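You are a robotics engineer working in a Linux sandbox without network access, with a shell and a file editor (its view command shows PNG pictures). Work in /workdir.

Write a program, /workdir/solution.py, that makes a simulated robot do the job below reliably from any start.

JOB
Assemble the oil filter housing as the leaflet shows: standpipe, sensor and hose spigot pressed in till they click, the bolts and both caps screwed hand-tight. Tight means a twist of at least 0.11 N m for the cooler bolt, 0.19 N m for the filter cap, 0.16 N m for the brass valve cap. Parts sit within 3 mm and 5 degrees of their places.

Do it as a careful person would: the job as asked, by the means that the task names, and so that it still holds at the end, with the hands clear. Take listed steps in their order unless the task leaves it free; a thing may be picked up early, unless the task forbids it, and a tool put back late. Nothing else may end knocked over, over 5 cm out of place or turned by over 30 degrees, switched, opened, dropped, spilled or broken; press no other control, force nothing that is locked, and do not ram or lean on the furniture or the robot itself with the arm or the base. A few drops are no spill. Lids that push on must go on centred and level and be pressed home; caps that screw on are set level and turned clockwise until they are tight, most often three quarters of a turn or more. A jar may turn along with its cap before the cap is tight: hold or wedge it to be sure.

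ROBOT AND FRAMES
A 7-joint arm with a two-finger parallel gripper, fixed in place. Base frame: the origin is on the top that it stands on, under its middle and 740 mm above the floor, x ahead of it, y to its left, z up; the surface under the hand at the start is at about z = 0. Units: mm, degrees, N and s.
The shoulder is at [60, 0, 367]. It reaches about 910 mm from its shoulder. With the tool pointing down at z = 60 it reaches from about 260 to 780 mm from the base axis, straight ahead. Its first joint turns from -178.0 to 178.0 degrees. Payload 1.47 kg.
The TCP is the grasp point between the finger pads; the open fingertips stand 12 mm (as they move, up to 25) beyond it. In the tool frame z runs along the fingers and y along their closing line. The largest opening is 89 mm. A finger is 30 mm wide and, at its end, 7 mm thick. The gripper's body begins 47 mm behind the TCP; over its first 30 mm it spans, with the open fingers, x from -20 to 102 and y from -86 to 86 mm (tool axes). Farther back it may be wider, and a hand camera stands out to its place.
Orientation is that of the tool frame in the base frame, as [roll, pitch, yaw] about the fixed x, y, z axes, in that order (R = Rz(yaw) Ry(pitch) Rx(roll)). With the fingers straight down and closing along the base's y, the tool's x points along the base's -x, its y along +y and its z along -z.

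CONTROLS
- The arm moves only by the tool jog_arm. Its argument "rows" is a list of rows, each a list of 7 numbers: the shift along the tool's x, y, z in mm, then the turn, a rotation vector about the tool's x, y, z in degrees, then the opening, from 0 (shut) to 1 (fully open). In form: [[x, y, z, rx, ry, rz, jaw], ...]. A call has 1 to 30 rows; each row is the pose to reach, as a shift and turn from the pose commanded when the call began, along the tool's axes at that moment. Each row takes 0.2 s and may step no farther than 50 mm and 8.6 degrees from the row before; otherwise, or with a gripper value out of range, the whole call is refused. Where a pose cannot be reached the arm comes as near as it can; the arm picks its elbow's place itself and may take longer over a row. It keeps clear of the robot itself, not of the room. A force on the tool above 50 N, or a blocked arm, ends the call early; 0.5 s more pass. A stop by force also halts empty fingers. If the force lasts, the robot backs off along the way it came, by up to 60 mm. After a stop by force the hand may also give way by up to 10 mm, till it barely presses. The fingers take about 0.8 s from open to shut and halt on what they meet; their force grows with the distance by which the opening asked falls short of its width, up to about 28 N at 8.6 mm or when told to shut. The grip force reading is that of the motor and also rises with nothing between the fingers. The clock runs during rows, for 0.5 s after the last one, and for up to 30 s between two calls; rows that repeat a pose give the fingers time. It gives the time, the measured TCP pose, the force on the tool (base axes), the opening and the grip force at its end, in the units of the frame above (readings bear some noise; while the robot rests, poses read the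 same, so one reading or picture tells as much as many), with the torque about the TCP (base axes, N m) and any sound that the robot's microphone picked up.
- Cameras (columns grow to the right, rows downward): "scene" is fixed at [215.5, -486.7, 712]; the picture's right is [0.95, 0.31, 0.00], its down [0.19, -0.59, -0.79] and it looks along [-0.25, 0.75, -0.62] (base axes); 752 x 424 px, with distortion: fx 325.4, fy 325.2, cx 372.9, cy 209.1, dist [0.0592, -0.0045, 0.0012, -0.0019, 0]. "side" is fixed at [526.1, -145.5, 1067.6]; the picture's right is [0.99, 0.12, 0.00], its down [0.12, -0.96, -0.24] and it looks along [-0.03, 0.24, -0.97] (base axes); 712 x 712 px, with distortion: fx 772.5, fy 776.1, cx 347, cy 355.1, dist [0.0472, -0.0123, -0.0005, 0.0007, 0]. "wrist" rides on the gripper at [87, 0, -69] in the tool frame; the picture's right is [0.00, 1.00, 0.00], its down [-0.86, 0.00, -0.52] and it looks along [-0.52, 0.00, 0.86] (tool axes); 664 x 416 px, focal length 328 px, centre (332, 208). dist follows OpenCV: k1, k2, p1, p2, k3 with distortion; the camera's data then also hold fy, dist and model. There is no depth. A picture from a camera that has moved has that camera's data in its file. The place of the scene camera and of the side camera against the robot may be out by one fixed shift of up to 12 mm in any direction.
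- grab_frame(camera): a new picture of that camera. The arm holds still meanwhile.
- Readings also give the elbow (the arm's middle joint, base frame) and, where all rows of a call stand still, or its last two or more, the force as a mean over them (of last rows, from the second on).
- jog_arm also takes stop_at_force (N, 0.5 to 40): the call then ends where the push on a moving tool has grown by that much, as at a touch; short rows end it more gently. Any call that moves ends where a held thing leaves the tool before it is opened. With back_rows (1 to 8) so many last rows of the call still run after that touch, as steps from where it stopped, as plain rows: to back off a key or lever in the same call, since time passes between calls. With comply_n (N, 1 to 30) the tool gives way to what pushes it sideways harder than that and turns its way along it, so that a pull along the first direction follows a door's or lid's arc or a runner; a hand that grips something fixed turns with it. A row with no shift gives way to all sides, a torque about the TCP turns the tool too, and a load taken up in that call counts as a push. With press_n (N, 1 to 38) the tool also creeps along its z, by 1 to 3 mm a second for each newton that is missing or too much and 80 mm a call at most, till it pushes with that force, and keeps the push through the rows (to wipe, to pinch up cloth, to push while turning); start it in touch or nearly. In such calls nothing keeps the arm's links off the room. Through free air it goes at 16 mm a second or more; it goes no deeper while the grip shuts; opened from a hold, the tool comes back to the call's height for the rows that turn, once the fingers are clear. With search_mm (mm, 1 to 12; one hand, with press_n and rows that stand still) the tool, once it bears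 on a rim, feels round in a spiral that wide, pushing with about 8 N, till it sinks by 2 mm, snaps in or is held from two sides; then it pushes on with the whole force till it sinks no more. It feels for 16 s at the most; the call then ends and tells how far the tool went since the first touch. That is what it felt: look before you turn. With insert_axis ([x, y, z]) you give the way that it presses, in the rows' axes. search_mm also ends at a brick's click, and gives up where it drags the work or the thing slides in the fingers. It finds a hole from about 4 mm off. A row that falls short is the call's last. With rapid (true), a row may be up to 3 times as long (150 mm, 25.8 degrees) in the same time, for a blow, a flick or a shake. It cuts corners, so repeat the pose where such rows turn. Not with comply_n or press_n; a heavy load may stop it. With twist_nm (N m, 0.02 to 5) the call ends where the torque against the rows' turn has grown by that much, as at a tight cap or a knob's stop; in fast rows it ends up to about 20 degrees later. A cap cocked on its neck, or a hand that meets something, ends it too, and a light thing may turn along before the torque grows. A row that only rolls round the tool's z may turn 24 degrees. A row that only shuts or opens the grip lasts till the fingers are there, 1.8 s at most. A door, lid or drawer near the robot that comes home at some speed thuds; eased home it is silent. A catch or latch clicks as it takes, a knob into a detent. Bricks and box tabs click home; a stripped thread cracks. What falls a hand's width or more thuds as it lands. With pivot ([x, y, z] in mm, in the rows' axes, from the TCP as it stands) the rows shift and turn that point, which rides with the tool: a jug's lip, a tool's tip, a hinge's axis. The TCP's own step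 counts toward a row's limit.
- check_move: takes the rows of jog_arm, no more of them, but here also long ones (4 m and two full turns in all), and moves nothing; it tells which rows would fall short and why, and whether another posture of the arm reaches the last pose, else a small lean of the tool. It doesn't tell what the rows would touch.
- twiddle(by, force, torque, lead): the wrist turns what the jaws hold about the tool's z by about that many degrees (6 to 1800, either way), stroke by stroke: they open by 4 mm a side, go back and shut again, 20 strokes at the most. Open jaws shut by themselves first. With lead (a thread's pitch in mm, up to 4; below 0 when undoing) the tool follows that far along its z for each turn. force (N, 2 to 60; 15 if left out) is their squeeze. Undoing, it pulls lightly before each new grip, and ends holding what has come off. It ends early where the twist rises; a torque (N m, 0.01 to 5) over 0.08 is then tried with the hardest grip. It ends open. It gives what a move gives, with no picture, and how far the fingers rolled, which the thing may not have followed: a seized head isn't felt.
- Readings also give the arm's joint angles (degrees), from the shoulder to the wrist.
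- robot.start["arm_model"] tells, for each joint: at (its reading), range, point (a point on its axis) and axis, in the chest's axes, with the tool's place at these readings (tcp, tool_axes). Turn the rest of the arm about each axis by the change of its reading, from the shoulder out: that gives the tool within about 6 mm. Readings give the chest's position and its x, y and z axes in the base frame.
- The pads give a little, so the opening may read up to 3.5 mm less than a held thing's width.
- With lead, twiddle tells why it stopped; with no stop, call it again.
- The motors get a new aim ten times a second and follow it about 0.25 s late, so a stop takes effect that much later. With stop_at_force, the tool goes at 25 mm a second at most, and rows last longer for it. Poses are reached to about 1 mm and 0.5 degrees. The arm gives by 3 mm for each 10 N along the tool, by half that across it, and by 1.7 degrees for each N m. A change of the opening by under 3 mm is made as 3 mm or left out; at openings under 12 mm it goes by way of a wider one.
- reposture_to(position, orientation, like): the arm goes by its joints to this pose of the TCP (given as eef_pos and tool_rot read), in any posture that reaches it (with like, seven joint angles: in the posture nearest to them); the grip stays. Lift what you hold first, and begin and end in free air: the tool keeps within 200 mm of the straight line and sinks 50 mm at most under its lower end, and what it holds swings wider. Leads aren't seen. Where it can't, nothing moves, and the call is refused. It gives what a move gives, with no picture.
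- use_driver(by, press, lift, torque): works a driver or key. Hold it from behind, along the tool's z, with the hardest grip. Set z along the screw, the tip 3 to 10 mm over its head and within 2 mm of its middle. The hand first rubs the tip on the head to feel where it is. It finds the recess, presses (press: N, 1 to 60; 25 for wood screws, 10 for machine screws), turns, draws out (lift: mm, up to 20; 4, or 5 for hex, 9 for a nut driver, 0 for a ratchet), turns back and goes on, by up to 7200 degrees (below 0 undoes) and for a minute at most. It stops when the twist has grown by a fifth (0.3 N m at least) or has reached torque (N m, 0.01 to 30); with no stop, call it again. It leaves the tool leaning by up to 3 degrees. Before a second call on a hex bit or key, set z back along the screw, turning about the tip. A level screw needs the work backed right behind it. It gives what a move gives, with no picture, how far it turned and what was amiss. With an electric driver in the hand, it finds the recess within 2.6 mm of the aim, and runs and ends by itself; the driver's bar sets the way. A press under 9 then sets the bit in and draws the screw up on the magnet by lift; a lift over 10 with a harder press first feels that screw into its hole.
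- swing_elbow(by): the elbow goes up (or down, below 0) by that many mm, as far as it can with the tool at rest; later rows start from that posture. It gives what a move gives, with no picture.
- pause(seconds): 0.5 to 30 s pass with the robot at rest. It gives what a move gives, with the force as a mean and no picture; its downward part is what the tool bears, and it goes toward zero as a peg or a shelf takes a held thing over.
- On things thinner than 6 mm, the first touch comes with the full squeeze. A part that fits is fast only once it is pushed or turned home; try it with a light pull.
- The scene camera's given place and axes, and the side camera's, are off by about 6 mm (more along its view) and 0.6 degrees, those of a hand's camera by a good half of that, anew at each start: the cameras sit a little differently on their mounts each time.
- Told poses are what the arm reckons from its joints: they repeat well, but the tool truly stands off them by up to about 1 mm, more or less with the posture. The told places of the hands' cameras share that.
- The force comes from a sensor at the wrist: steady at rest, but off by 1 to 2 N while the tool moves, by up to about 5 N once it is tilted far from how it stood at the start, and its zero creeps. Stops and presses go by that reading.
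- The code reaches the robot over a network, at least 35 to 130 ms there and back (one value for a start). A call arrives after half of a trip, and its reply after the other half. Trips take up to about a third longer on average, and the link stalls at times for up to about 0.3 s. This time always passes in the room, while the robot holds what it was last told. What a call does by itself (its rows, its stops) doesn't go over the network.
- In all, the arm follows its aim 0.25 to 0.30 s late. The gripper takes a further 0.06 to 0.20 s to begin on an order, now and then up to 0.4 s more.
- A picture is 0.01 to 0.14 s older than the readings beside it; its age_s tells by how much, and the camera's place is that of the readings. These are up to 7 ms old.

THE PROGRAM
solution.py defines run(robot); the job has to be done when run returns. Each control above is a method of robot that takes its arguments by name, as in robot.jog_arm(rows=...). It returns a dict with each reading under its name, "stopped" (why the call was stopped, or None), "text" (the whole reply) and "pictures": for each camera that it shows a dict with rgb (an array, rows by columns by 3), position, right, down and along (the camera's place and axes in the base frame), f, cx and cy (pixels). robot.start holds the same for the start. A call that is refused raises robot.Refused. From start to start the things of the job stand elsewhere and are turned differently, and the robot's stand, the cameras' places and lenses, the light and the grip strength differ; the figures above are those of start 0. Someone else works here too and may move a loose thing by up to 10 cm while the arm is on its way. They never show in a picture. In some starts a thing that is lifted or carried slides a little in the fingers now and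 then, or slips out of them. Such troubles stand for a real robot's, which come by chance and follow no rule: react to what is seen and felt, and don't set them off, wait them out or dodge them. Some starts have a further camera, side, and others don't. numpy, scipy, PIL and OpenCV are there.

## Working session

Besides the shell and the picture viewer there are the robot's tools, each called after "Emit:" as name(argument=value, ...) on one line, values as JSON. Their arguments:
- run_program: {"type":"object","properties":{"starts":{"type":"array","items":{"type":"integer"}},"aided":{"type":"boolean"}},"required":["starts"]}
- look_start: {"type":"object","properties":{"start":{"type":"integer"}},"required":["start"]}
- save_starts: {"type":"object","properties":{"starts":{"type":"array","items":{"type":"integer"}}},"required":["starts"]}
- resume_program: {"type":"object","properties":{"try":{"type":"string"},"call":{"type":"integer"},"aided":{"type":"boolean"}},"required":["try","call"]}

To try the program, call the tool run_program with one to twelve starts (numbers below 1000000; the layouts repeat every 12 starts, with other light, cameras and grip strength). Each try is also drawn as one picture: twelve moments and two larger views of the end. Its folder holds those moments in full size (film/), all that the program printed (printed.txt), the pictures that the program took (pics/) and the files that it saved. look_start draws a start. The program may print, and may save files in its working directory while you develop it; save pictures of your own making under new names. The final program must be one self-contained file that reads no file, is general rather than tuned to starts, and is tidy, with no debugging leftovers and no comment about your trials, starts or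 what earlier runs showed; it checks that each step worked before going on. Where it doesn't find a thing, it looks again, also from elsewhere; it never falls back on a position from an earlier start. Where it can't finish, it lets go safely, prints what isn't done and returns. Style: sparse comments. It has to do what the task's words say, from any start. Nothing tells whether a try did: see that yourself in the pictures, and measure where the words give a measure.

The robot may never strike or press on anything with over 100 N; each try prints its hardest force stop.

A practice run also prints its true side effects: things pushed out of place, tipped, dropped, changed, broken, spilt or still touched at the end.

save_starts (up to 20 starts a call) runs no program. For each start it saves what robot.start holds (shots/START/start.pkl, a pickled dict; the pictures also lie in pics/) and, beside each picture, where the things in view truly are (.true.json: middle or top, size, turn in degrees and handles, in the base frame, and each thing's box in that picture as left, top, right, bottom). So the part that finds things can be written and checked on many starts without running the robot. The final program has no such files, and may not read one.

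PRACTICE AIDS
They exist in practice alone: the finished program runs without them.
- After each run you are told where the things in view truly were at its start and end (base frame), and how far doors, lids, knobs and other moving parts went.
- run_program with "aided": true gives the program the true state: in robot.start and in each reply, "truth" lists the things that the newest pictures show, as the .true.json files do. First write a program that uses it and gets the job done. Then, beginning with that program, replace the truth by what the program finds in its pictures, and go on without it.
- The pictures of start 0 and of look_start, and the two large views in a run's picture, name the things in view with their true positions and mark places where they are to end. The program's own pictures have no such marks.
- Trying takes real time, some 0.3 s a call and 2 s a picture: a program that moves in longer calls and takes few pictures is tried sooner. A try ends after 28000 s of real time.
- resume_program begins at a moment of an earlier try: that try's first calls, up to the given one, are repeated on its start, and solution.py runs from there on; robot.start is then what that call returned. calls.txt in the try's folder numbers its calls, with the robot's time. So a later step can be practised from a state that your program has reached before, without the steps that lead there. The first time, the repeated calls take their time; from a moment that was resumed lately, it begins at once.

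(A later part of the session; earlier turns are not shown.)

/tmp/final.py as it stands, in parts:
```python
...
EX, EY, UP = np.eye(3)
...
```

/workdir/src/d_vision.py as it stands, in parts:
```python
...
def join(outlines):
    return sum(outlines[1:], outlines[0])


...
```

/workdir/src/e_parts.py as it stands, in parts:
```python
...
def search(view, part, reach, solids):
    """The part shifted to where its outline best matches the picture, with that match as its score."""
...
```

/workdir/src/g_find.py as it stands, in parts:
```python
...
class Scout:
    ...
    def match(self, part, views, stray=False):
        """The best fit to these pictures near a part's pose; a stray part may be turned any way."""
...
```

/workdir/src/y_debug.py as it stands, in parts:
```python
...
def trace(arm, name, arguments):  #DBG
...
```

Emit:
run_program(starts=[96,97,98,99,100,101,102,103,104,105,106,107], aided=true)

```text
start 96: the program ran to its end; ended at 3965 s after 2161 calls; force stops 0; side effects: oh piston on the floor; picture: runs/032_start96/film.png
truly, at the start (base frame, mm): large orange seal middle [649.0, 110.0, 33.0], turned 8.0 degrees; small green seal middle [756.0, 125.0, 33.0], turned 8.0 degrees; small green seal middle [809.0, 133.0, 33.0], turned 8.0 degrees; large orange seal middle [703.0, 118.0, 33.0], turned 8.0 degrees; new oil cooler middle [436.0, -46.0, 24.0], turned -153.0 degrees; oil filter middle [257.0, 327.0, 36.0], turned -23.0 degrees; valve piston middle [635.0, 213.0, 35.0], turned 8.0 degrees; valve spring middle [795.0, 236.0, 31.0], turned 8.0 degrees; cooler bolt middle [603.0, 10.0, 9.0], turned 128.0 degrees; cooler bolt middle [736.0, 36.0, 9.0], turned 68.0 degrees; cooler bolt middle [417.0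, 267.0, 9.0], turned -37.0 degrees; cooler bolt middle [652.0, 353.0, 9.0], turned -141.0 degrees; white standpipe middle [353.0, 300.0, 13.0], turned 8.0 degrees; filter cap middle [179.0, 198.0, 31.0], turned 58.0 degrees; brass valve cap middle [734.0, 280.0, 48.0], turned 8.0 degrees; oil pressure sensor middle [588.0, 204.0, 11.0], turned 115.0 degrees
truly, at the end (base frame, mm): large orange seal middle [487.0, 205.0, 45.0], turned -52.0 degrees; small green seal middle [488.0, 165.0, 45.0], turned 89.0 degrees; small green seal middle [423.0, 205.0, 45.0], turned 25.0 degrees; large orange seal middle [423.0, 165.0, 45.0], turned 28.0 degrees; new oil cooler middle [455.0, 185.0, 68.0], turned 180.0 degrees; oil filter middle [310.0, 185.0, 80.0], turned -24.0 degrees; valve piston middle [-228.0, -141.0, -733.0], turned -36.0 degrees; valve spring middle [367.0, 117.0, 55.0], turned -61.0 degrees; cooler bolt middle [521.0, 157.0, 51.0], turned -169.0 degrees; cooler bolt middle [521.0, 213.0, 51.0], turned -20.0 degrees; cooler bolt middle [389.0, 157.0, 51.0], turned -135.0 degrees; cooler bolt middle [389.0, 213.0, 51.0], turned 131.0 degrees; white standpipe middle [201.0, 165.0, 13.0], turned 162.0 degrees; filter cap middle [59.0, 312.0, 31.0], turned -52.0 degrees; brass valve cap middle [383.0, 113.0, 71.0], turned 34.0 degrees; oil pressure sensor middle [436.0, 117.0, 51.0], turned 153.0 degrees
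leaflet score 0.71
gave up: ['standpipe', 'spring', 'brass cap', 'filter', 'filter cap']

start 97: the program ran to its end; ended at 3831 s after 2061 calls; force stops 0; side effects: none; picture: runs/032_start97/film.png
truly, at the start (base frame, mm): large orange seal middle [262.0, -505.0, 33.0], turned -90.0 degrees; small green seal middle [263.0, -613.0, 33.0], turned -90.0 degrees; small green seal middle [263.0, -667.0, 33.0], turned -90.0 degrees; large orange seal middle [262.0, -559.0, 33.0], turned -90.0 degrees; new oil cooler middle [178.0, -9.0, 24.0], turned -92.0 degrees; oil filter middle [385.0, -47.0, 36.0], turned -147.0 degrees; valve piston middle [366.0, -504.0, 35.0], turned -90.0 degrees; valve spring middle [367.0, -666.0, 31.0], turned -90.0 degrees; cooler bolt middle [39.0, -682.0, 9.0], turned -70.0 degrees; cooler bolt middle [189.0, -669.0, 9.0], turned -54.0 degrees; cooler bolt middle [89.0, -437.0, 9.0], turned 44.0 degrees; cooler bolt middle [378.0, -397.0, 9.0], turned -79.0 degrees; white standpipe middle [128.0, -344.0, 13.0], turned -20.0 degrees; filter cap middle [558.0, -82.0, 31.0], turned 180.0 degrees; brass valve cap middle [419.0, -612.0, 48.0], turned -90.0 degrees; oil pressure sensor middle [403.0, -317.0, 11.0], turned 81.0 degrees
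truly, at the end (base frame, mm): large orange seal middle [265.0, -323.0, 45.0], turned 140.0 degrees; small green seal middle [265.0, -387.0, 45.0], turned 178.0 degrees; small green seal middle [305.0, -323.0, 45.0], turned 37.0 degrees; large orange seal middle [305.0, -388.0, 45.0], turned 90.0 degrees; new oil cooler middle [285.0, -355.0, 68.0], turned -90.0 degrees; oil filter middle [286.0, -210.0, 80.0], turned 54.0 degrees; valve piston middle [218.0, -266.0, 58.0], turned -25.0 degrees; valve spring middle [218.0, -266.0, 74.0], turned 89.0 degrees; cooler bolt middle [313.0, -421.0, 51.0], turned -78.0 degrees; cooler bolt middle [257.0, -421.0, 51.0], turned -118.0 degrees; cooler bolt middle [257.0, -289.0, 51.0], turned 127.0 degrees; cooler bolt middle [313.0, -289.0, 51.0], turned 17.0 degrees; white standpipe middle [111.0, -89.0, 13.0], turned -93.0 degrees; filter cap middle [705.0, -186.0, 31.0], turned -31.0 degrees; brass valve cap middle [217.0, -266.0, 66.0], turned 97.0 degrees; oil pressure sensor middle [110.0, -405.0, 11.0], turned 104.0 degrees
leaflet score 0.63
gave up: ['sensor', 'standpipe', 'filter', 'filter cap']

start 98: the program ran to its end; ended at 3981 s after 2048 calls; force stops 0; side effects: oh pipe on the floor; picture: runs/032_start98/film.png
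truly, at the start (base frame, mm): large orange seal middle [383.0, 203.0, 33.0], turned -180.0 degrees; small green seal middle [275.0, 203.0, 33.0], turned 180.0 degrees; small green seal middle [221.0, 203.0, 33.0], turned 180.0 degrees; large orange seal middle [329.0, 203.0, 33.0], turned -180.0 degrees; new oil cooler middle [864.0, 232.0, 24.0], turned -145.0 degrees; oil filter middle [839.0, -56.0, 36.0], turned 135.0 degrees; valve piston middle [383.0, 99.0, 35.0], turned 180.0 degrees; valve spring middle [221.0, 99.0, 31.0], turned 180.0 degrees; cooler bolt middle [401.0, 278.0, 9.0], turned 139.0 degrees; cooler bolt middle [277.0, 257.0, 9.0], turned -5.0 degrees; cooler bolt middle [514.0, 273.0, 9.0], turned 80.0 degrees; cooler bolt middle [409.0, -33.0, 9.0], turned 67.0 degrees; white standpipe middle [431.0, 109.0, 13.0], turned 153.0 degrees; filter cap middle [741.0, 2.0, 31.0], turned -9.0 degrees; brass valve cap middle [275.0, 47.0, 48.0], turned -180.0 degrees; oil pressure sensor middle [622.0, -35.0, 11.0], turned -71.0 degrees
truly, at the end (base frame, mm): large orange seal middle [577.0, 135.0, 45.0], turned 90.0 degrees; small green seal middle [577.0, 95.0, 45.0], turned -130.0 degrees; small green seal middle [513.0, 135.0, 45.0], turned -7.0 degrees; large orange seal middle [514.0, 95.0, 45.0], turned 180.0 degrees; new oil cooler middle [545.0, 115.0, 68.0], turned -180.0 degrees; oil filter middle [690.0, 114.0, 80.0], turned 167.0 degrees; valve piston middle [634.0, 183.0, 58.0], turned 103.0 degrees; valve spring middle [634.0, 183.0, 74.0], turned -70.0 degrees; cooler bolt middle [479.0, 87.0, 51.0], turned 100.0 degrees; cooler bolt middle [611.0, 87.0, 51.0], turned -79.0 degrees; cooler bolt middle [611.0, 143.0, 51.0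], turned -113.0 degrees; cooler bolt middle [479.0, 143.0, 51.0], turned 114.0 degrees; white standpipe middle [337.0, 696.0, -727.0], turned 42.0 degrees; filter cap middle [690.0, 115.0, 104.0], turned 3.0 degrees; brass valve cap middle [634.0, 183.0, 66.0], turned -123.0 degrees; oil pressure sensor middle [517.0, 179.0, 55.0], turned -98.0 degrees
leaflet score 0.71
gave up: ['sensor', 'spigot', 'standpipe', 'filter']

start 99: the program ran to its end; ended at 5792 s after 2972 calls; force stops 0; side effects: none; picture: runs/032_start99/film.png
truly, at the start (base frame, mm): large orange seal middle [505.0, -271.0, 33.0], turned -42.0 degrees; small green seal middle [585.0, -343.0, 33.0], turned -42.0 degrees; small green seal middle [625.0, -379.0, 33.0], turned -42.0 degrees; large orange seal middle [545.0, -307.0, 33.0], turned -42.0 degrees; new oil cooler middle [236.0, -126.0, 24.0], turned -45.0 degrees; oil filter middle [440.0, 8.0, 36.0], turned 48.0 degrees; valve piston middle [575.0, -194.0, 35.0], turned -42.0 degrees; valve spring middle [695.0, -302.0, 31.0], turned -42.0 degrees; cooler bolt middle [533.0, -437.0, 9.0], turned 108.0 degrees; cooler bolt middle [577.0, -61.0, 9.0], turned -25.0 degrees; cooler bolt middle [364.0, -323.0, 9.0], turned -131.0 degrees; cooler bolt middle [751.0, -388.0, 9.0], turned 4.0 degrees; white standpipe middle [755.0, -195.0, 13.0], turned -162.0 degrees; filter cap middle [222.0, 192.0, 31.0], turned -108.0 degrees; brass valve cap middle [690.0, -227.0, 48.0], turned -42.0 degrees; oil pressure sensor middle [512.0, -103.0, 19.0], turned 139.0 degrees
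truly, at the end (base frame, mm): large orange seal middle [416.0, -112.0, 45.0], turned 55.0 degrees; small green seal middle [444.0, -83.0, 45.0], turned -91.0 degrees; small green seal middle [461.0, -157.0, 45.0], turned 78.0 degrees; large orange seal middle [489.0, -129.0, 45.0], turned 94.0 degrees; new oil cooler middle [452.0, -120.0, 68.0], turned -45.0 degrees; oil filter middle [339.0, -19.0, 95.0], turned 56.0 degrees; valve piston middle [341.0, -105.0, 58.0], turned 146.0 degrees; valve spring middle [341.0, -106.0, 74.0], turned -155.0 degrees; cooler bolt middle [519.0, -147.0, 51.0], turned -124.0 degrees; cooler bolt middle [479.0, -187.0, 51.0], turned 55.0 degrees; cooler bolt middle [426.0, -54.0, 51.0], turned -154.0 degrees; cooler bolt middle [386.0, -93.0, 51.0], turned -149.0 degrees; white standpipe middle [675.0, 85.0, 16.0], turned 169.0 degrees; filter cap middle [323.0, -324.0, 31.0], turned 55.0 degrees; brass valve cap middle [342.0, -105.0, 66.0], turned -37.0 degrees; oil pressure sensor middle [391.0, -155.0, 51.0], turned 29.0 degrees
leaflet score 0.63
  route: reposture_to was refused: it found no way there; nothing moved
gave up: ['standpipe', 'filter', 'filter cap']

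start 100: the program ran to its end; ended at 3830 s after 2503 calls; force stops 1, the hardest at 50 N; side effects: none; picture: runs/032_start100/film.png
truly, at the start (base frame, mm): large orange seal middle [596.0, 158.0, 33.0], turned -6.0 degrees; small green seal middle [703.0, 147.0, 33.0], turned -6.0 degrees; small green seal middle [757.0, 141.0, 33.0], turned -6.0 degrees; large orange seal middle [650.0, 153.0, 33.0], turned -6.0 degrees; new oil cooler middle [236.0, 376.0, 24.0], turned -12.0 degrees; oil filter middle [371.0, 359.0, 36.0], turned -16.0 degrees; valve piston middle [607.0, 262.0, 35.0], turned -6.0 degrees; valve spring middle [768.0, 244.0, 31.0], turned -6.0 degrees; cooler bolt middle [480.0, 293.0, 17.0], turned 145.0 degrees; cooler bolt middle [570.0, -13.0, 9.0], turned 88.0 degrees; cooler bolt middle [660.0, 441.0, 9.0], turned -30.0 degrees; cooler bolt middle [836.0, 230.0, 9.0], turned -107.0 degrees; white standpipe middle [608.0, 59.0, 13.0], turned 91.0 degrees; filter cap middle [297.0, 92.0, 31.0], turned 30.0 degrees; brass valve cap middle [720.0, 302.0, 48.0], turned -6.0 degrees; oil pressure sensor middle [442.0, 312.0, 11.0], turned 43.0 degrees
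truly, at the end (base frame, mm): large orange seal middle [488.0, 255.0, 45.0], turned -3.0 degrees; small green seal middle [487.0, 215.0, 45.0], turned -10.0 degrees; small green seal middle [423.0, 255.0, 45.0], turned 19.0 degrees; large orange seal middle [424.0, 215.0, 45.0], turned 59.0 degrees; new oil cooler middle [313.0, 372.0, 24.0], turned -44.0 degrees; oil filter middle [310.0, 235.0, 84.0], turned 33.0 degrees; valve piston middle [429.0, 130.0, 7.0], turned 91.0 degrees; valve spring middle [768.0, 244.0, 31.0], turned -6.0 degrees; cooler bolt middle [480.0, 293.0, 17.0], turned 145.0 degrees; cooler bolt middle [619.0, 0.0, 9.0], turned -148.0 degrees; cooler bolt middle [660.0, 441.0, 9.0], turned -30.0 degrees; cooler bolt middle [836.0, 230.0, 9.0], turned -107.0 degrees; white standpipe middle [310.0, 235.0, 76.0], turned -70.0 degrees; filter cap middle [310.0, 235.0, 104.0], turned -170.0 degrees; brass valve cap middle [437.0, 21.0, 13.0], turned 56.0 degrees; oil pressure sensor middle [436.0, 167.0, 51.0], turned 10.0 degrees
leaflet score 0.63
  route: reposture_to was refused: it found no way there; nothing moved
gave up: ['cooler', 'piston', 'brass cap']

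start 101: the program ran to its end; ended at 3776 s after 2036 calls; force stops 1, the hardest at 50 N; side effects: none; picture: runs/032_start101/film.png
truly, at the start (base frame, mm): large orange seal middle [517.0, 197.0, 33.0], turned 0.0 degrees; small green seal middle [625.0, 197.0, 33.0], turned 0.0 degrees; small green seal middle [679.0, 197.0, 33.0], turned 0.0 degrees; large orange seal middle [571.0, 197.0, 33.0], turned 0.0 degrees; new oil cooler middle [-43.0, 356.0, 24.0], turned 145.0 degrees; oil filter middle [361.0, 421.0, 36.0], turned -143.0 degrees; valve piston middle [517.0, 301.0, 35.0], turned 0.0 degrees; valve spring middle [679.0, 301.0, 31.0], turned 0.0 degrees; cooler bolt middle [512.0, 134.0, 7.0], turned 81.0 degrees; cooler bolt middle [291.0, 129.0, 9.0], turned 172.0 degrees; cooler bolt middle [473.0, 415.0, 9.0], turned 97.0 degrees; cooler bolt middle [551.0, 426.0, 9.0], turned -143.0 degrees; white standpipe middle [498.0, 88.0, 13.0], turned -171.0 degrees; filter cap middle [223.0, 378.0, 31.0], turned 144.0 degrees; brass valve cap middle [625.0, 353.0, 48.0], turned 0.0 degrees; oil pressure sensor middle [716.0, 148.0, 11.0], turned 83.0 degrees
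truly, at the end (base frame, mm): large orange seal middle [323.0, 265.0, 45.0], turned 46.0 degrees; small green seal middle [387.0, 265.0, 45.0], turned 166.0 degrees; small green seal middle [323.0, 305.0, 45.0], turned -119.0 degrees; large orange seal middle [387.0, 305.0, 45.0], turned 23.0 degrees; new oil cooler middle [355.0, 285.0, 68.0], turned 0.0 degrees; oil filter middle [210.0, 285.0, 84.0], turned -102.0 degrees; valve piston middle [266.0, 217.0, 58.0], turned -104.0 degrees; valve spring middle [266.0, 217.0, 74.0], turned 107.0 degrees; cooler bolt middle [289.0, 257.0, 51.0], turned 35.0 degrees; cooler bolt middle [421.0, 257.0, 51.0], turned -36.0 degrees; cooler bolt middle [421.0, 313.0, 51.0], turned 46.0 degrees; cooler bolt middle [289.0, 313.0, 51.0], turned -39.0 degrees; white standpipe middle [210.0, 285.0, 76.0], turned -57.0 degrees; filter cap middle [-366.0, 260.0, 31.0], turned 59.0 degrees; brass valve cap middle [461.0, 63.0, 13.0], turned 114.0 degrees; oil pressure sensor middle [336.0, 217.0, 51.0], turned 62.0 degrees
leaflet score 0.57
  route: reposture_to was refused: it found no way there; nothing moved
  route: reposture_to was refused: it found no way there; nothing moved
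gave up: ['brass cap', 'filter cap']

start 102: the program ran to its end; ended at 4271 s after 2201 calls; force stops 0; side effects: none; picture: runs/032_start102/film.png
truly, at the start (base frame, mm): large orange seal middle [470.0, -262.0, 33.0], turned -45.0 degrees; small green seal middle [546.0, -338.0, 33.0], turned -45.0 degrees; small green seal middle [584.0, -376.0, 33.0], turned -45.0 degrees; large orange seal middle [508.0, -300.0, 33.0], turned -45.0 degrees; new oil cooler middle [167.0, -145.0, 24.0], turned -152.0 degrees; oil filter middle [247.0, 110.0, 36.0], turned 81.0 degrees; valve piston middle [543.0, -188.0, 35.0], turned -45.0 degrees; valve spring middle [658.0, -303.0, 31.0], turned -45.0 degrees; cooler bolt middle [537.0, -41.0, 9.0], turned 169.0 degrees; cooler bolt middle [345.0, -266.0, 9.0], turned 8.0 degrees; cooler bolt middle [603.0, -65.0, 9.0], turned -45.0 degrees; cooler bolt middle [571.0, -498.0, 9.0], turned 166.0 degrees; white standpipe middle [402.0, -248.0, 13.0], turned -76.0 degrees; filter cap middle [225.0, 330.0, 31.0], turned 97.0 degrees; brass valve cap middle [656.0, -228.0, 48.0], turned -45.0 degrees; oil pressure sensor middle [441.0, 53.0, 11.0], turned -59.0 degrees
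truly, at the end (base frame, mm): large orange seal middle [454.0, -94.0, 45.0], turned -99.0 degrees; small green seal middle [409.0, -48.0, 45.0], turned -54.0 degrees; small green seal middle [426.0, -122.0, 45.0], turned -146.0 degrees; large orange seal middle [381.0, -76.0, 45.0], turned 25.0 degrees; new oil cooler middle [417.0, -85.0, 68.0], turned -45.0 degrees; oil filter middle [140.0, 52.0, 24.0], turned 17.0 degrees; valve piston middle [432.0, -120.0, 105.0], turned -66.0 degrees; valve spring middle [658.0, -303.0, 31.0], turned -45.0 degrees; cooler bolt middle [390.0, -18.0, 51.0], turned -151.0 degrees; cooler bolt middle [351.0, -58.0, 51.0], turned 101.0 degrees; cooler bolt middle [484.0, -112.0, 51.0], turned -121.0 degrees; cooler bolt middle [444.0, -151.0, 51.0], turned -138.0 degrees; white standpipe middle [315.0, 18.0, 76.0], turned 127.0 degrees; filter cap middle [315.0, 18.0, 104.0], turned -103.0 degrees; brass valve cap middle [306.0, -70.0, 66.0], turned -50.0 degrees; oil pressure sensor middle [356.0, -120.0, 51.0], turned -88.0 degrees
leaflet score 0.68
  route: reposture_to was refused: it found no way there; nothing moved
  route: reposture_to was refused: it found no way there; nothing moved
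gave up: ['piston', 'filter']

start 103: the program ran to its end; ended at 4042 s after 2269 calls; force stops 1, the hardest at 50 N; side effects: none; picture: runs/032_start103/film.png
truly, at the start (base frame, mm): large orange seal middle [576.0, 100.0, 33.0], turned 0.0 degrees; small green seal middle [684.0, 100.0, 33.0], turned 0.0 degrees; small green seal middle [738.0, 100.0, 33.0], turned 0.0 degrees; large orange seal middle [630.0, 100.0, 33.0], turned 0.0 degrees; new oil cooler middle [290.0, -49.0, 24.0], turned 89.0 degrees; oil filter middle [118.0, 305.0, 36.0], turned 154.0 degrees; valve piston middle [576.0, 204.0, 35.0], turned 0.0 degrees; valve spring middle [738.0, 204.0, 31.0], turned 0.0 degrees; cooler bolt middle [640.0, -69.0, 9.0], turned 106.0 degrees; cooler bolt middle [683.0, 383.0, 9.0], turned -29.0 degrees; cooler bolt middle [522.0, 135.0, 7.0], turned 14.0 degrees; cooler bolt middle [504.0, 178.0, 11.0], turned -10.0 degrees; white standpipe middle [823.0, 192.0, 13.0], turned -31.0 degrees; filter cap middle [5.0, 394.0, 31.0], turned 11.0 degrees; brass valve cap middle [684.0, 256.0, 48.0], turned 0.0 degrees; oil pressure sensor middle [469.0, 265.0, 11.0], turned 106.0 degrees
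truly, at the end (base frame, mm): large orange seal middle [438.0, 205.0, 45.0], turned -148.0 degrees; small green seal middle [373.0, 205.0, 45.0], turned -53.0 degrees; small green seal middle [437.0, 165.0, 45.0], turned -166.0 degrees; large orange seal middle [373.0, 165.0, 45.0], turned -56.0 degrees; new oil cooler middle [405.0, 185.0, 68.0], turned -180.0 degrees; oil filter middle [260.0, 185.0, 84.0], turned 39.0 degrees; valve piston middle [339.0, 131.0, 45.0], turned 180.0 degrees; valve spring middle [738.0, 204.0, 31.0], turned 0.0 degrees; cooler bolt middle [339.0, 213.0, 51.0], turned -179.0 degrees; cooler bolt middle [471.0, 213.0, 51.0], turned -68.0 degrees; cooler bolt middle [339.0, 157.0, 51.0], turned -89.0 degrees; cooler bolt middle [471.0, 157.0, 51.0], turned -21.0 degrees; white standpipe middle [260.0, 185.0, 76.0], turned -169.0 degrees; filter cap middle [340.0, 146.0, 101.0], turned 2.0 degrees; brass valve cap middle [316.0, 117.0, 66.0], turned -45.0 degrees; oil pressure sensor middle [348.0, 67.0, 11.0], turned -88.0 degrees
leaflet score 0.65
gave up: ['sensor', 'piston', 'filter cap']

start 104: the program ran to its end; ended at 3336 s after 1865 calls; force stops 1, the hardest at 52 N; side effects: oh cooler on the floor; picture: runs/032_start104/film.png
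truly, at the start (base frame, mm): large orange seal middle [226.0, 434.0, 33.0], turned 45.0 degrees; small green seal middle [303.0, 511.0, 33.0], turned 45.0 degrees; small green seal middle [341.0, 549.0, 33.0], turned 45.0 degrees; large orange seal middle [264.0, 472.0, 33.0], turned 45.0 degrees; new oil cooler middle [-239.0, 90.0, 24.0], turned -121.0 degrees; oil filter middle [-71.0, 443.0, 36.0], turned 72.0 degrees; valve piston middle [153.0, 508.0, 35.0], turned 45.0 degrees; valve spring middle [267.0, 622.0, 31.0], turned 45.0 degrees; cooler bolt middle [226.0, 257.0, 9.0], turned 79.0 degrees; cooler bolt middle [116.0, 647.0, 9.0], turned -91.0 degrees; cooler bolt middle [394.0, 586.0, 9.0], turned -163.0 degrees; cooler bolt middle [464.0, 577.0, 9.0], turned -113.0 degrees; white standpipe middle [302.0, 688.0, 13.0], turned -72.0 degrees; filter cap middle [-213.0, 305.0, 31.0], turned 97.0 degrees; brass valve cap middle [192.0, 621.0, 48.0], turned 45.0 degrees; oil pressure sensor middle [254.0, 301.0, 11.0], turned 106.0 degrees
truly, at the end (base frame, mm): large orange seal middle [42.0, 345.0, 45.0], turned -134.0 degrees; small green seal middle [13.0, 374.0, 45.0], turned 131.0 degrees; small green seal middle [86.0, 391.0, 45.0], turned -143.0 degrees; large orange seal middle [58.0, 419.0, 45.0], turned 33.0 degrees; new oil cooler middle [702.0, 335.0, -716.0], turned -117.0 degrees; oil filter middle [-53.0, 280.0, 84.0], turned -21.0 degrees; valve piston middle [35.0, 271.0, 58.0], turned -30.0 degrees; valve spring middle [36.0, 271.0, 74.0], turned -105.0 degrees; cooler bolt middle [226.0, 257.0, 9.0], turned 79.0 degrees; cooler bolt middle [116.0, 647.0, 9.0], turned -91.0 degrees; cooler bolt middle [394.0, 586.0, 9.0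], turned -163.0 degrees; cooler bolt middle [464.0, 577.0, 9.0], turned -113.0 degrees; white standpipe middle [-53.0, 279.0, 76.0], turned 77.0 degrees; filter cap middle [-53.0, 279.0, 104.0], turned -74.0 degrees; brass valve cap middle [35.0, 271.0, 66.0], turned 131.0 degrees; oil pressure sensor middle [84.0, 320.0, 51.0], turned -81.0 degrees
leaflet score 0.64
  route: reposture_to was refused: it found no way there; nothing moved
  route: the arm was stopped on its way: the force on the tool passed its limit at 52 N (the readings are from after the stop); the commanded pose is now the measured one
gave up: ['cooler']

start 105: the program ran to its end; ended at 5014 s after 2624 calls; force stops 0; side effects: none; picture: runs/032_start105/film.png
truly, at the start (base frame, mm): large orange seal middle [567.0, 197.0, 33.0], turned 0.0 degrees; small green seal middle [675.0, 197.0, 33.0], turned 0.0 degrees; small green seal middle [729.0, 197.0, 33.0], turned 0.0 degrees; large orange seal middle [621.0, 197.0, 33.0], turned 0.0 degrees; new oil cooler middle [63.0, 274.0, 24.0], turned 24.0 degrees; oil filter middle [352.0, 101.0, 36.0], turned -106.0 degrees; valve piston middle [567.0, 301.0, 35.0], turned 0.0 degrees; valve spring middle [729.0, 301.0, 31.0], turned 0.0 degrees; cooler bolt middle [341.0, 173.0, 9.0], turned -90.0 degrees; cooler bolt middle [607.0, 546.0, 9.0], turned 51.0 degrees; cooler bolt middle [718.0, 137.0, 9.0], turned 24.0 degrees; cooler bolt middle [381.0, 412.0, 9.0], turned 47.0 degrees; white standpipe middle [521.0, 262.0, 13.0], turned 179.0 degrees; filter cap middle [255.0, 376.0, 31.0], turned -93.0 degrees; brass valve cap middle [675.0, 353.0, 48.0], turned 0.0 degrees; oil pressure sensor middle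 [810.0, 261.0, 11.0], turned 133.0 degrees
truly, at the end (base frame, mm): large orange seal middle [374.0, 265.0, 45.0], turned -65.0 degrees; small green seal middle [437.0, 265.0, 45.0], turned -70.0 degrees; small green seal middle [373.0, 305.0, 45.0], turned 173.0 degrees; large orange seal middle [437.0, 305.0, 45.0], turned 170.0 degrees; new oil cooler middle [405.0, 285.0, 68.0], turned -180.0 degrees; oil filter middle [467.0, 46.0, 36.0], turned 37.0 degrees; valve piston middle [470.0, 275.0, 62.0], turned 94.0 degrees; valve spring middle [729.0, 301.0, 31.0], turned 0.0 degrees; cooler bolt middle [471.0, 313.0, 51.0], turned -61.0 degrees; cooler bolt middle [471.0, 257.0, 51.0], turned -12.0 degrees; cooler bolt middle [339.0, 313.0, 51.0], turned -61.0 degrees; cooler bolt middle [339.0, 257.0, 51.0], turned 149.0 degrees; white standpipe middle [254.0, 294.0, 74.0], turned -118.0 degrees; filter cap middle [455.0, 47.0, 101.0], turned -106.0 degrees; brass valve cap middle [316.0, 217.0, 66.0], turned 131.0 degrees; oil pressure sensor middle [386.0, 217.0, 51.0], turned -18.0 degrees
leaflet score 0.67
  route: reposture_to was refused: it found no way there; nothing moved
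gave up: ['standpipe', 'piston', 'filter', 'filter cap']

start 106: the program ran to its end; ended at 3638 s after 2120 calls; force stops 0; side effects: none; picture: runs/032_start106/film.png
truly, at the start (base frame, mm): large orange seal middle [417.0, 197.0, 33.0], turned 0.0 degrees; small green seal middle [525.0, 197.0, 33.0], turned 0.0 degrees; small green seal middle [579.0, 197.0, 33.0], turned 0.0 degrees; large orange seal middle [471.0, 197.0, 33.0], turned 0.0 degrees; new oil cooler middle [14.0, 393.0, 24.0], turned 3.0 degrees; oil filter middle [226.0, 415.0, 36.0], turned -45.0 degrees; valve piston middle [417.0, 301.0, 35.0], turned 0.0 degrees; valve spring middle [579.0, 301.0, 31.0], turned 0.0 degrees; cooler bolt middle [216.0, 366.0, 9.0], turned -84.0 degrees; cooler bolt middle [564.0, 110.0, 9.0], turned -155.0 degrees; cooler bolt middle [529.0, 440.0, 9.0], turned 31.0 degrees; cooler bolt middle [655.0, 324.0, 9.0], turned 123.0 degrees; white standpipe middle [359.0, 365.0, 13.0], turned 54.0 degrees; filter cap middle [-160.0, 391.0, 31.0], turned -33.0 degrees; brass valve cap middle [525.0, 353.0, 48.0], turned 0.0 degrees; oil pressure sensor middle [666.0, 241.0, 11.0], turned 177.0 degrees
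truly, at the end (base frame, mm): large orange seal middle [223.0, 265.0, 45.0], turned -5.0 degrees; small green seal middle [287.0, 265.0, 45.0], turned -81.0 degrees; small green seal middle [223.0, 305.0, 45.0], turned -16.0 degrees; large orange seal middle [287.0, 305.0, 45.0], turned 52.0 degrees; new oil cooler middle [229.0, 417.0, 37.0], turned 6.0 degrees; oil filter middle [235.0, 475.0, 41.0], turned -11.0 degrees; valve piston middle [166.0, 217.0, 58.0], turned 91.0 degrees; valve spring middle [167.0, 216.0, 74.0], turned 88.0 degrees; cooler bolt middle [213.0, 390.0, 9.0], turned -102.0 degrees; cooler bolt middle [564.0, 110.0, 9.0], turned -155.0 degrees; cooler bolt middle [529.0, 440.0, 9.0], turned 31.0 degrees; cooler bolt middle [655.0, 324.0, 9.0], turned 123.0 degrees; white standpipe middle [110.0, 285.0, 76.0], turned 168.0 degrees; filter cap middle [232.0, 362.0, 53.0], turned -160.0 degrees; brass valve cap middle [166.0, 217.0, 66.0], turned -135.0 degrees; oil pressure sensor middle [236.0, 217.0, 51.0], turned -60.0 degrees
leaflet score 0.6
  route: the arm was stopped on its way: the arm was blocked (arm near the robot's body); the commanded pose is now the measured one
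  route: reposture_to was refused: it found no way there; nothing moved
gave up: ['cooler', 'filter', 'filter cap']

start 107: the program ran to its end; ended at 6115 s after 3315 calls; force stops 0; side effects: none; picture: runs/032_start107/film.png
truly, at the start (base frame, mm): large orange seal middle [628.0, 79.0, 33.0], turned 0.0 degrees; small green seal middle [736.0, 79.0, 33.0], turned 0.0 degrees; small green seal middle [790.0, 78.0, 33.0], turned 0.0 degrees; large orange seal middle [682.0, 79.0, 33.0], turned 0.0 degrees; new oil cooler middle [209.0, 113.0, 24.0], turned 27.0 degrees; oil filter middle [248.0, 257.0, 36.0], turned 21.0 degrees; valve piston middle [628.0, 183.0, 35.0], turned 0.0 degrees; valve spring middle [790.0, 182.0, 31.0], turned 0.0 degrees; cooler bolt middle [369.0, 186.0, 17.0], turned 171.0 degrees; cooler bolt middle [865.0, 129.0, 9.0], turned -120.0 degrees; cooler bolt middle [475.0, 315.0, 9.0], turned -101.0 degrees; cooler bolt middle [751.0, 358.0, 9.0], turned -112.0 degrees; white standpipe middle [747.0, -17.0, 13.0], turned 70.0 degrees; filter cap middle [52.0, 308.0, 31.0], turned 25.0 degrees; brass valve cap middle [736.0, 235.0, 48.0], turned 0.0 degrees; oil pressure sensor middle [761.0, 27.0, 11.0], turned -55.0 degrees
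truly, at the end (base frame, mm): large orange seal middle [537.0, 255.0, 45.0], turned -177.0 degrees; small green seal middle [537.0, 215.0, 45.0], turned -33.0 degrees; small green seal middle [474.0, 255.0, 45.0], turned -179.0 degrees; large orange seal middle [473.0, 215.0, 45.0], turned -107.0 degrees; new oil cooler middle [505.0, 235.0, 68.0], turned 180.0 degrees; oil filter middle [459.0, -9.0, 36.0], turned -66.0 degrees; valve piston middle [509.0, 177.0, 51.0], turned -100.0 degrees; valve spring middle [584.0, 182.0, 14.0], turned 0.0 degrees; cooler bolt middle [439.0, 207.0, 51.0], turned -5.0 degrees; cooler bolt middle [571.0, 207.0, 51.0], turned -64.0 degrees; cooler bolt middle [439.0, 263.0, 51.0], turned -161.0 degrees; cooler bolt middle [571.0, 263.0, 51.0], turned 21.0 degrees; white standpipe middle [350.0, 230.0, 74.0], turned -82.0 degrees; filter cap middle [464.0, 8.0, 101.0], turned -113.0 degrees; brass valve cap middle [416.0, 167.0, 66.0], turned 99.0 degrees; oil pressure sensor middle [486.0, 167.0, 51.0], turned 98.0 degrees
leaflet score 0.68
  route: reposture_to was refused: it found no way there; nothing moved
  route: the bolt slipped out of the fingers
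gave up: ['standpipe', 'spring', 'filter', 'filter cap']
```

```bash
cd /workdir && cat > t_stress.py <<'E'
import glob,re,sys,collections
run=sys.argv[1]; tally=collections.defaultdict(lambda:[0,0])
for f in sorted(glob.glob(f'/workdir/runs/{run}_*/trace.txt'),key=lambda f:int(re.search(r'start(\d+)',f)[1])):
    L=[l.strip() for l in open(f) if l.startswith('##')]; s=re.search(r'start(\d+)',f)[1]; last=None; tr=[]
    for l in L:
        call=re.match(r'## \[(\d+)\]',l)[1]
        if 'INJECT' in l:
            k=re.search(r'INJECT (.*) at',l)[1]; tally[k][0]+=1; last=(k,call,l.split(' at ')[1]); tr=[]
        elif 'TROUBLE' in l and 'slipped' not in l: tr.append(' '.join(l.split('TROUBLE ')[1].split()[-4:]))
        elif 'GAVE UP' in l:
            k=re.search(r'GAVE UP (.*?) \[',l)[1]; tally[k][1]+=1
            t=re.findall(r"'tilt': ([\d.]+)",l)
            print(s,k,'drop',last and last[0]==k and last[1:],'end',call,'tilt',t,dict(collections.Counter(tr))); tr=[]
print(dict(tally))
E
python3 t_stress.py 032
```

```text
96 standpipe drop ('1149', '[-219.  -18.  173.] lean 124') end 1417 tilt ['95'] {'no standpipe was found': 2}
96 spring drop ('1493', '[207.  25. 106.] lean 13') end 1679 tilt ['0'] {'the part sits askew': 6, 'seen where it was': 1, 'close on the part': 1}
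96 brass cap drop ('1695', '[106.  10. 146.] lean 4') end 1817 tilt ['44'] {'did not screw down': 2, 'seen where it was': 1, 'on the way down': 5}
96 filter drop ('1833', '[-156.   54.  153.] lean 1') end 1971 tilt ['180'] {'did not go home': 8}
96 filter cap drop False end 2159 tilt ['95'] {'did not screw down': 2, 'close on the part': 7}
97 sensor drop ('939', '[-48. -38. 135.] lean 32') end 1059 tilt ['96'] {'did not go home': 8}
97 standpipe drop ('1243', '[ -46. -149.  107.] lean 97') end 1524 tilt ['95'] {'no standpipe was found': 2}
97 filter drop ('1763', '[-194.   53.  165.] lean 2') end 1896 tilt ['0'] {'did not go home': 8}
97 filter cap drop ('1920', '[-290.  157.  178.] lean 61') end 2059 tilt ['95'] {'did not screw down': 2, 'close on the part': 6}
98 sensor drop ('880', '[-19. -52. 128.] lean 9') end 997 tilt ['109'] {'did not go home': 8}
98 spigot drop ('1040', '[  84. -105.  101.] lean 52') end 1316 tilt [] {'go into its seat': 8}
98 standpipe drop False end 1556 tilt ['95'] {'no standpipe was found': 2}
98 filter drop ('1807', '[-244.   86.  145.] lean 0') end 1975 tilt ['0'] {'go into its seat': 1, 'seen where it was': 2, 'on the way down': 2, 'close on the part': 1, 'did not go home': 2}
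99 standpipe drop ('1685', '[244. 107. 107.] lean 85') end 2006 tilt ['95'] {'no standpipe was found': 2}
99 filter drop ('2368', '[-140.   11.  164.] lean 0') end 2643 tilt ['58'] {'no filter was found': 2}
99 filter cap drop ('2664', '[-374.  111.  114.] lean 100') end 2968 tilt ['95'] {'go into its seat': 8}
100 cooler drop ('418', '[-140.  113.  113.] lean 3') end 666 tilt ['0'] {'no cooler was found': 2}
100 piston drop ('1021', '[-15. -35. 109.] lean 0') end 1673 tilt ['90'] {'stand in its seat': 4, 'close on the part': 2, 'no piston was found': 1, 'on the way down': 1}
100 brass cap drop ('1689', '[  9. -23. 123.] lean 6') end 2073 tilt ['91'] {'seen where it was': 2, 'did not screw down': 2, 'close on the part': 1, 'brass cap was found': 2}
101 brass cap drop ('1553', '[-53. -40. 126.] lean 0') end 1779 tilt ['91'] {'close on the part': 8}
101 filter cap drop ('1905', '[-494.  187.  170.] lean 94') end 2032 tilt ['95'] {'did not screw down': 8}
102 piston drop ('1292', '[ 36. -14. 132.] lean 2') end 1693 tilt ['0'] {'stand in its seat': 4, 'close on the part': 2, 'no piston was found': 2}
102 filter drop ('1821', '[-179.   12.  176.] lean 0') end 2117 tilt ['90'] {"of the hand's reach": 2, 'no filter was found': 2}
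103 sensor drop ('849', '[  -4. -151.   96.] lean 71') end 968 tilt ['96'] {'did not go home': 8}
103 piston drop ('1193', '[-60. -55. 111.] lean 1') end 1504 tilt ['91'] {'stand in its seat': 2, 'close on the part': 6}
103 filter cap drop ('1927', '[-152.   16.  186.] lean 19') end 2267 tilt ['144'] {'did not screw down': 8}
104 cooler drop ('362', '[ 142. -391.  150.] lean 6') end 841 tilt ['0'] {'no cooler was found': 2}
105 standpipe drop ('1193', '[-131.   -5.  136.] lean 5') end 1470 tilt ['54'] {'no standpipe was found': 2}
105 piston drop ('1488', '[ 38. -11. 137.] lean 0') end 1692 tilt ['90'] {'stand in its seat': 4, 'close on the part': 2, 'seen where it was': 1, 'on the way down': 1}
105 filter drop ('1858', '[ -75. -100.  139.] lean 0') end 2145 tilt ['180'] {'go into its seat': 8}
105 filter cap drop ('2184', '[-194.   50.  149.] lean 81') end 2621 tilt ['95'] {'on the way down': 3, 'filter cap was found': 2}
106 cooler drop ('318', '[-34.  31. 114.] lean 0') end 686 tilt ['141'] {'close on the part': 2, 'no cooler was found': 2}
106 filter drop False end 1894 tilt ['0'] {'on the way down': 4, 'no filter was found': 2}
106 filter cap drop ('1920', '[-155.    8.  171.] lean 10') end 2117 tilt ['147'] {'did not screw down': 2, 'close on the part': 6}
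107 standpipe drop ('1733', '[-143.    0.  135.] lean 2') end 2003 tilt ['56'] {'no standpipe was found': 2}
107 spring drop ('2058', '[-17. -50. 125.] lean 0') end 2401 tilt ['90'] {"of the hand's reach": 2, 'no spring was found': 2}
107 filter drop ('2702', '[-151.    2.  163.] lean 0') end 2930 tilt ['180'] {'go into its seat': 7}
107 filter cap drop ('2946', '[-297.   80.  177.] lean 66') end 3311 tilt ['90'] {'go into its seat': 1, 'filter cap was found': 2}
{'orange seal': [12, 0], 'green seal': [12, 0], 'cooler': [30, 3], 'bolt': [18, 0], 'sensor': [12, 3], 'spigot': [12, 1], 'standpipe': [11, 6], 'piston': [12, 4], 'spring': [8, 2], 'brass cap': [12, 3], 'filter': [11, 8], 'filter cap': [11, 8]}
```

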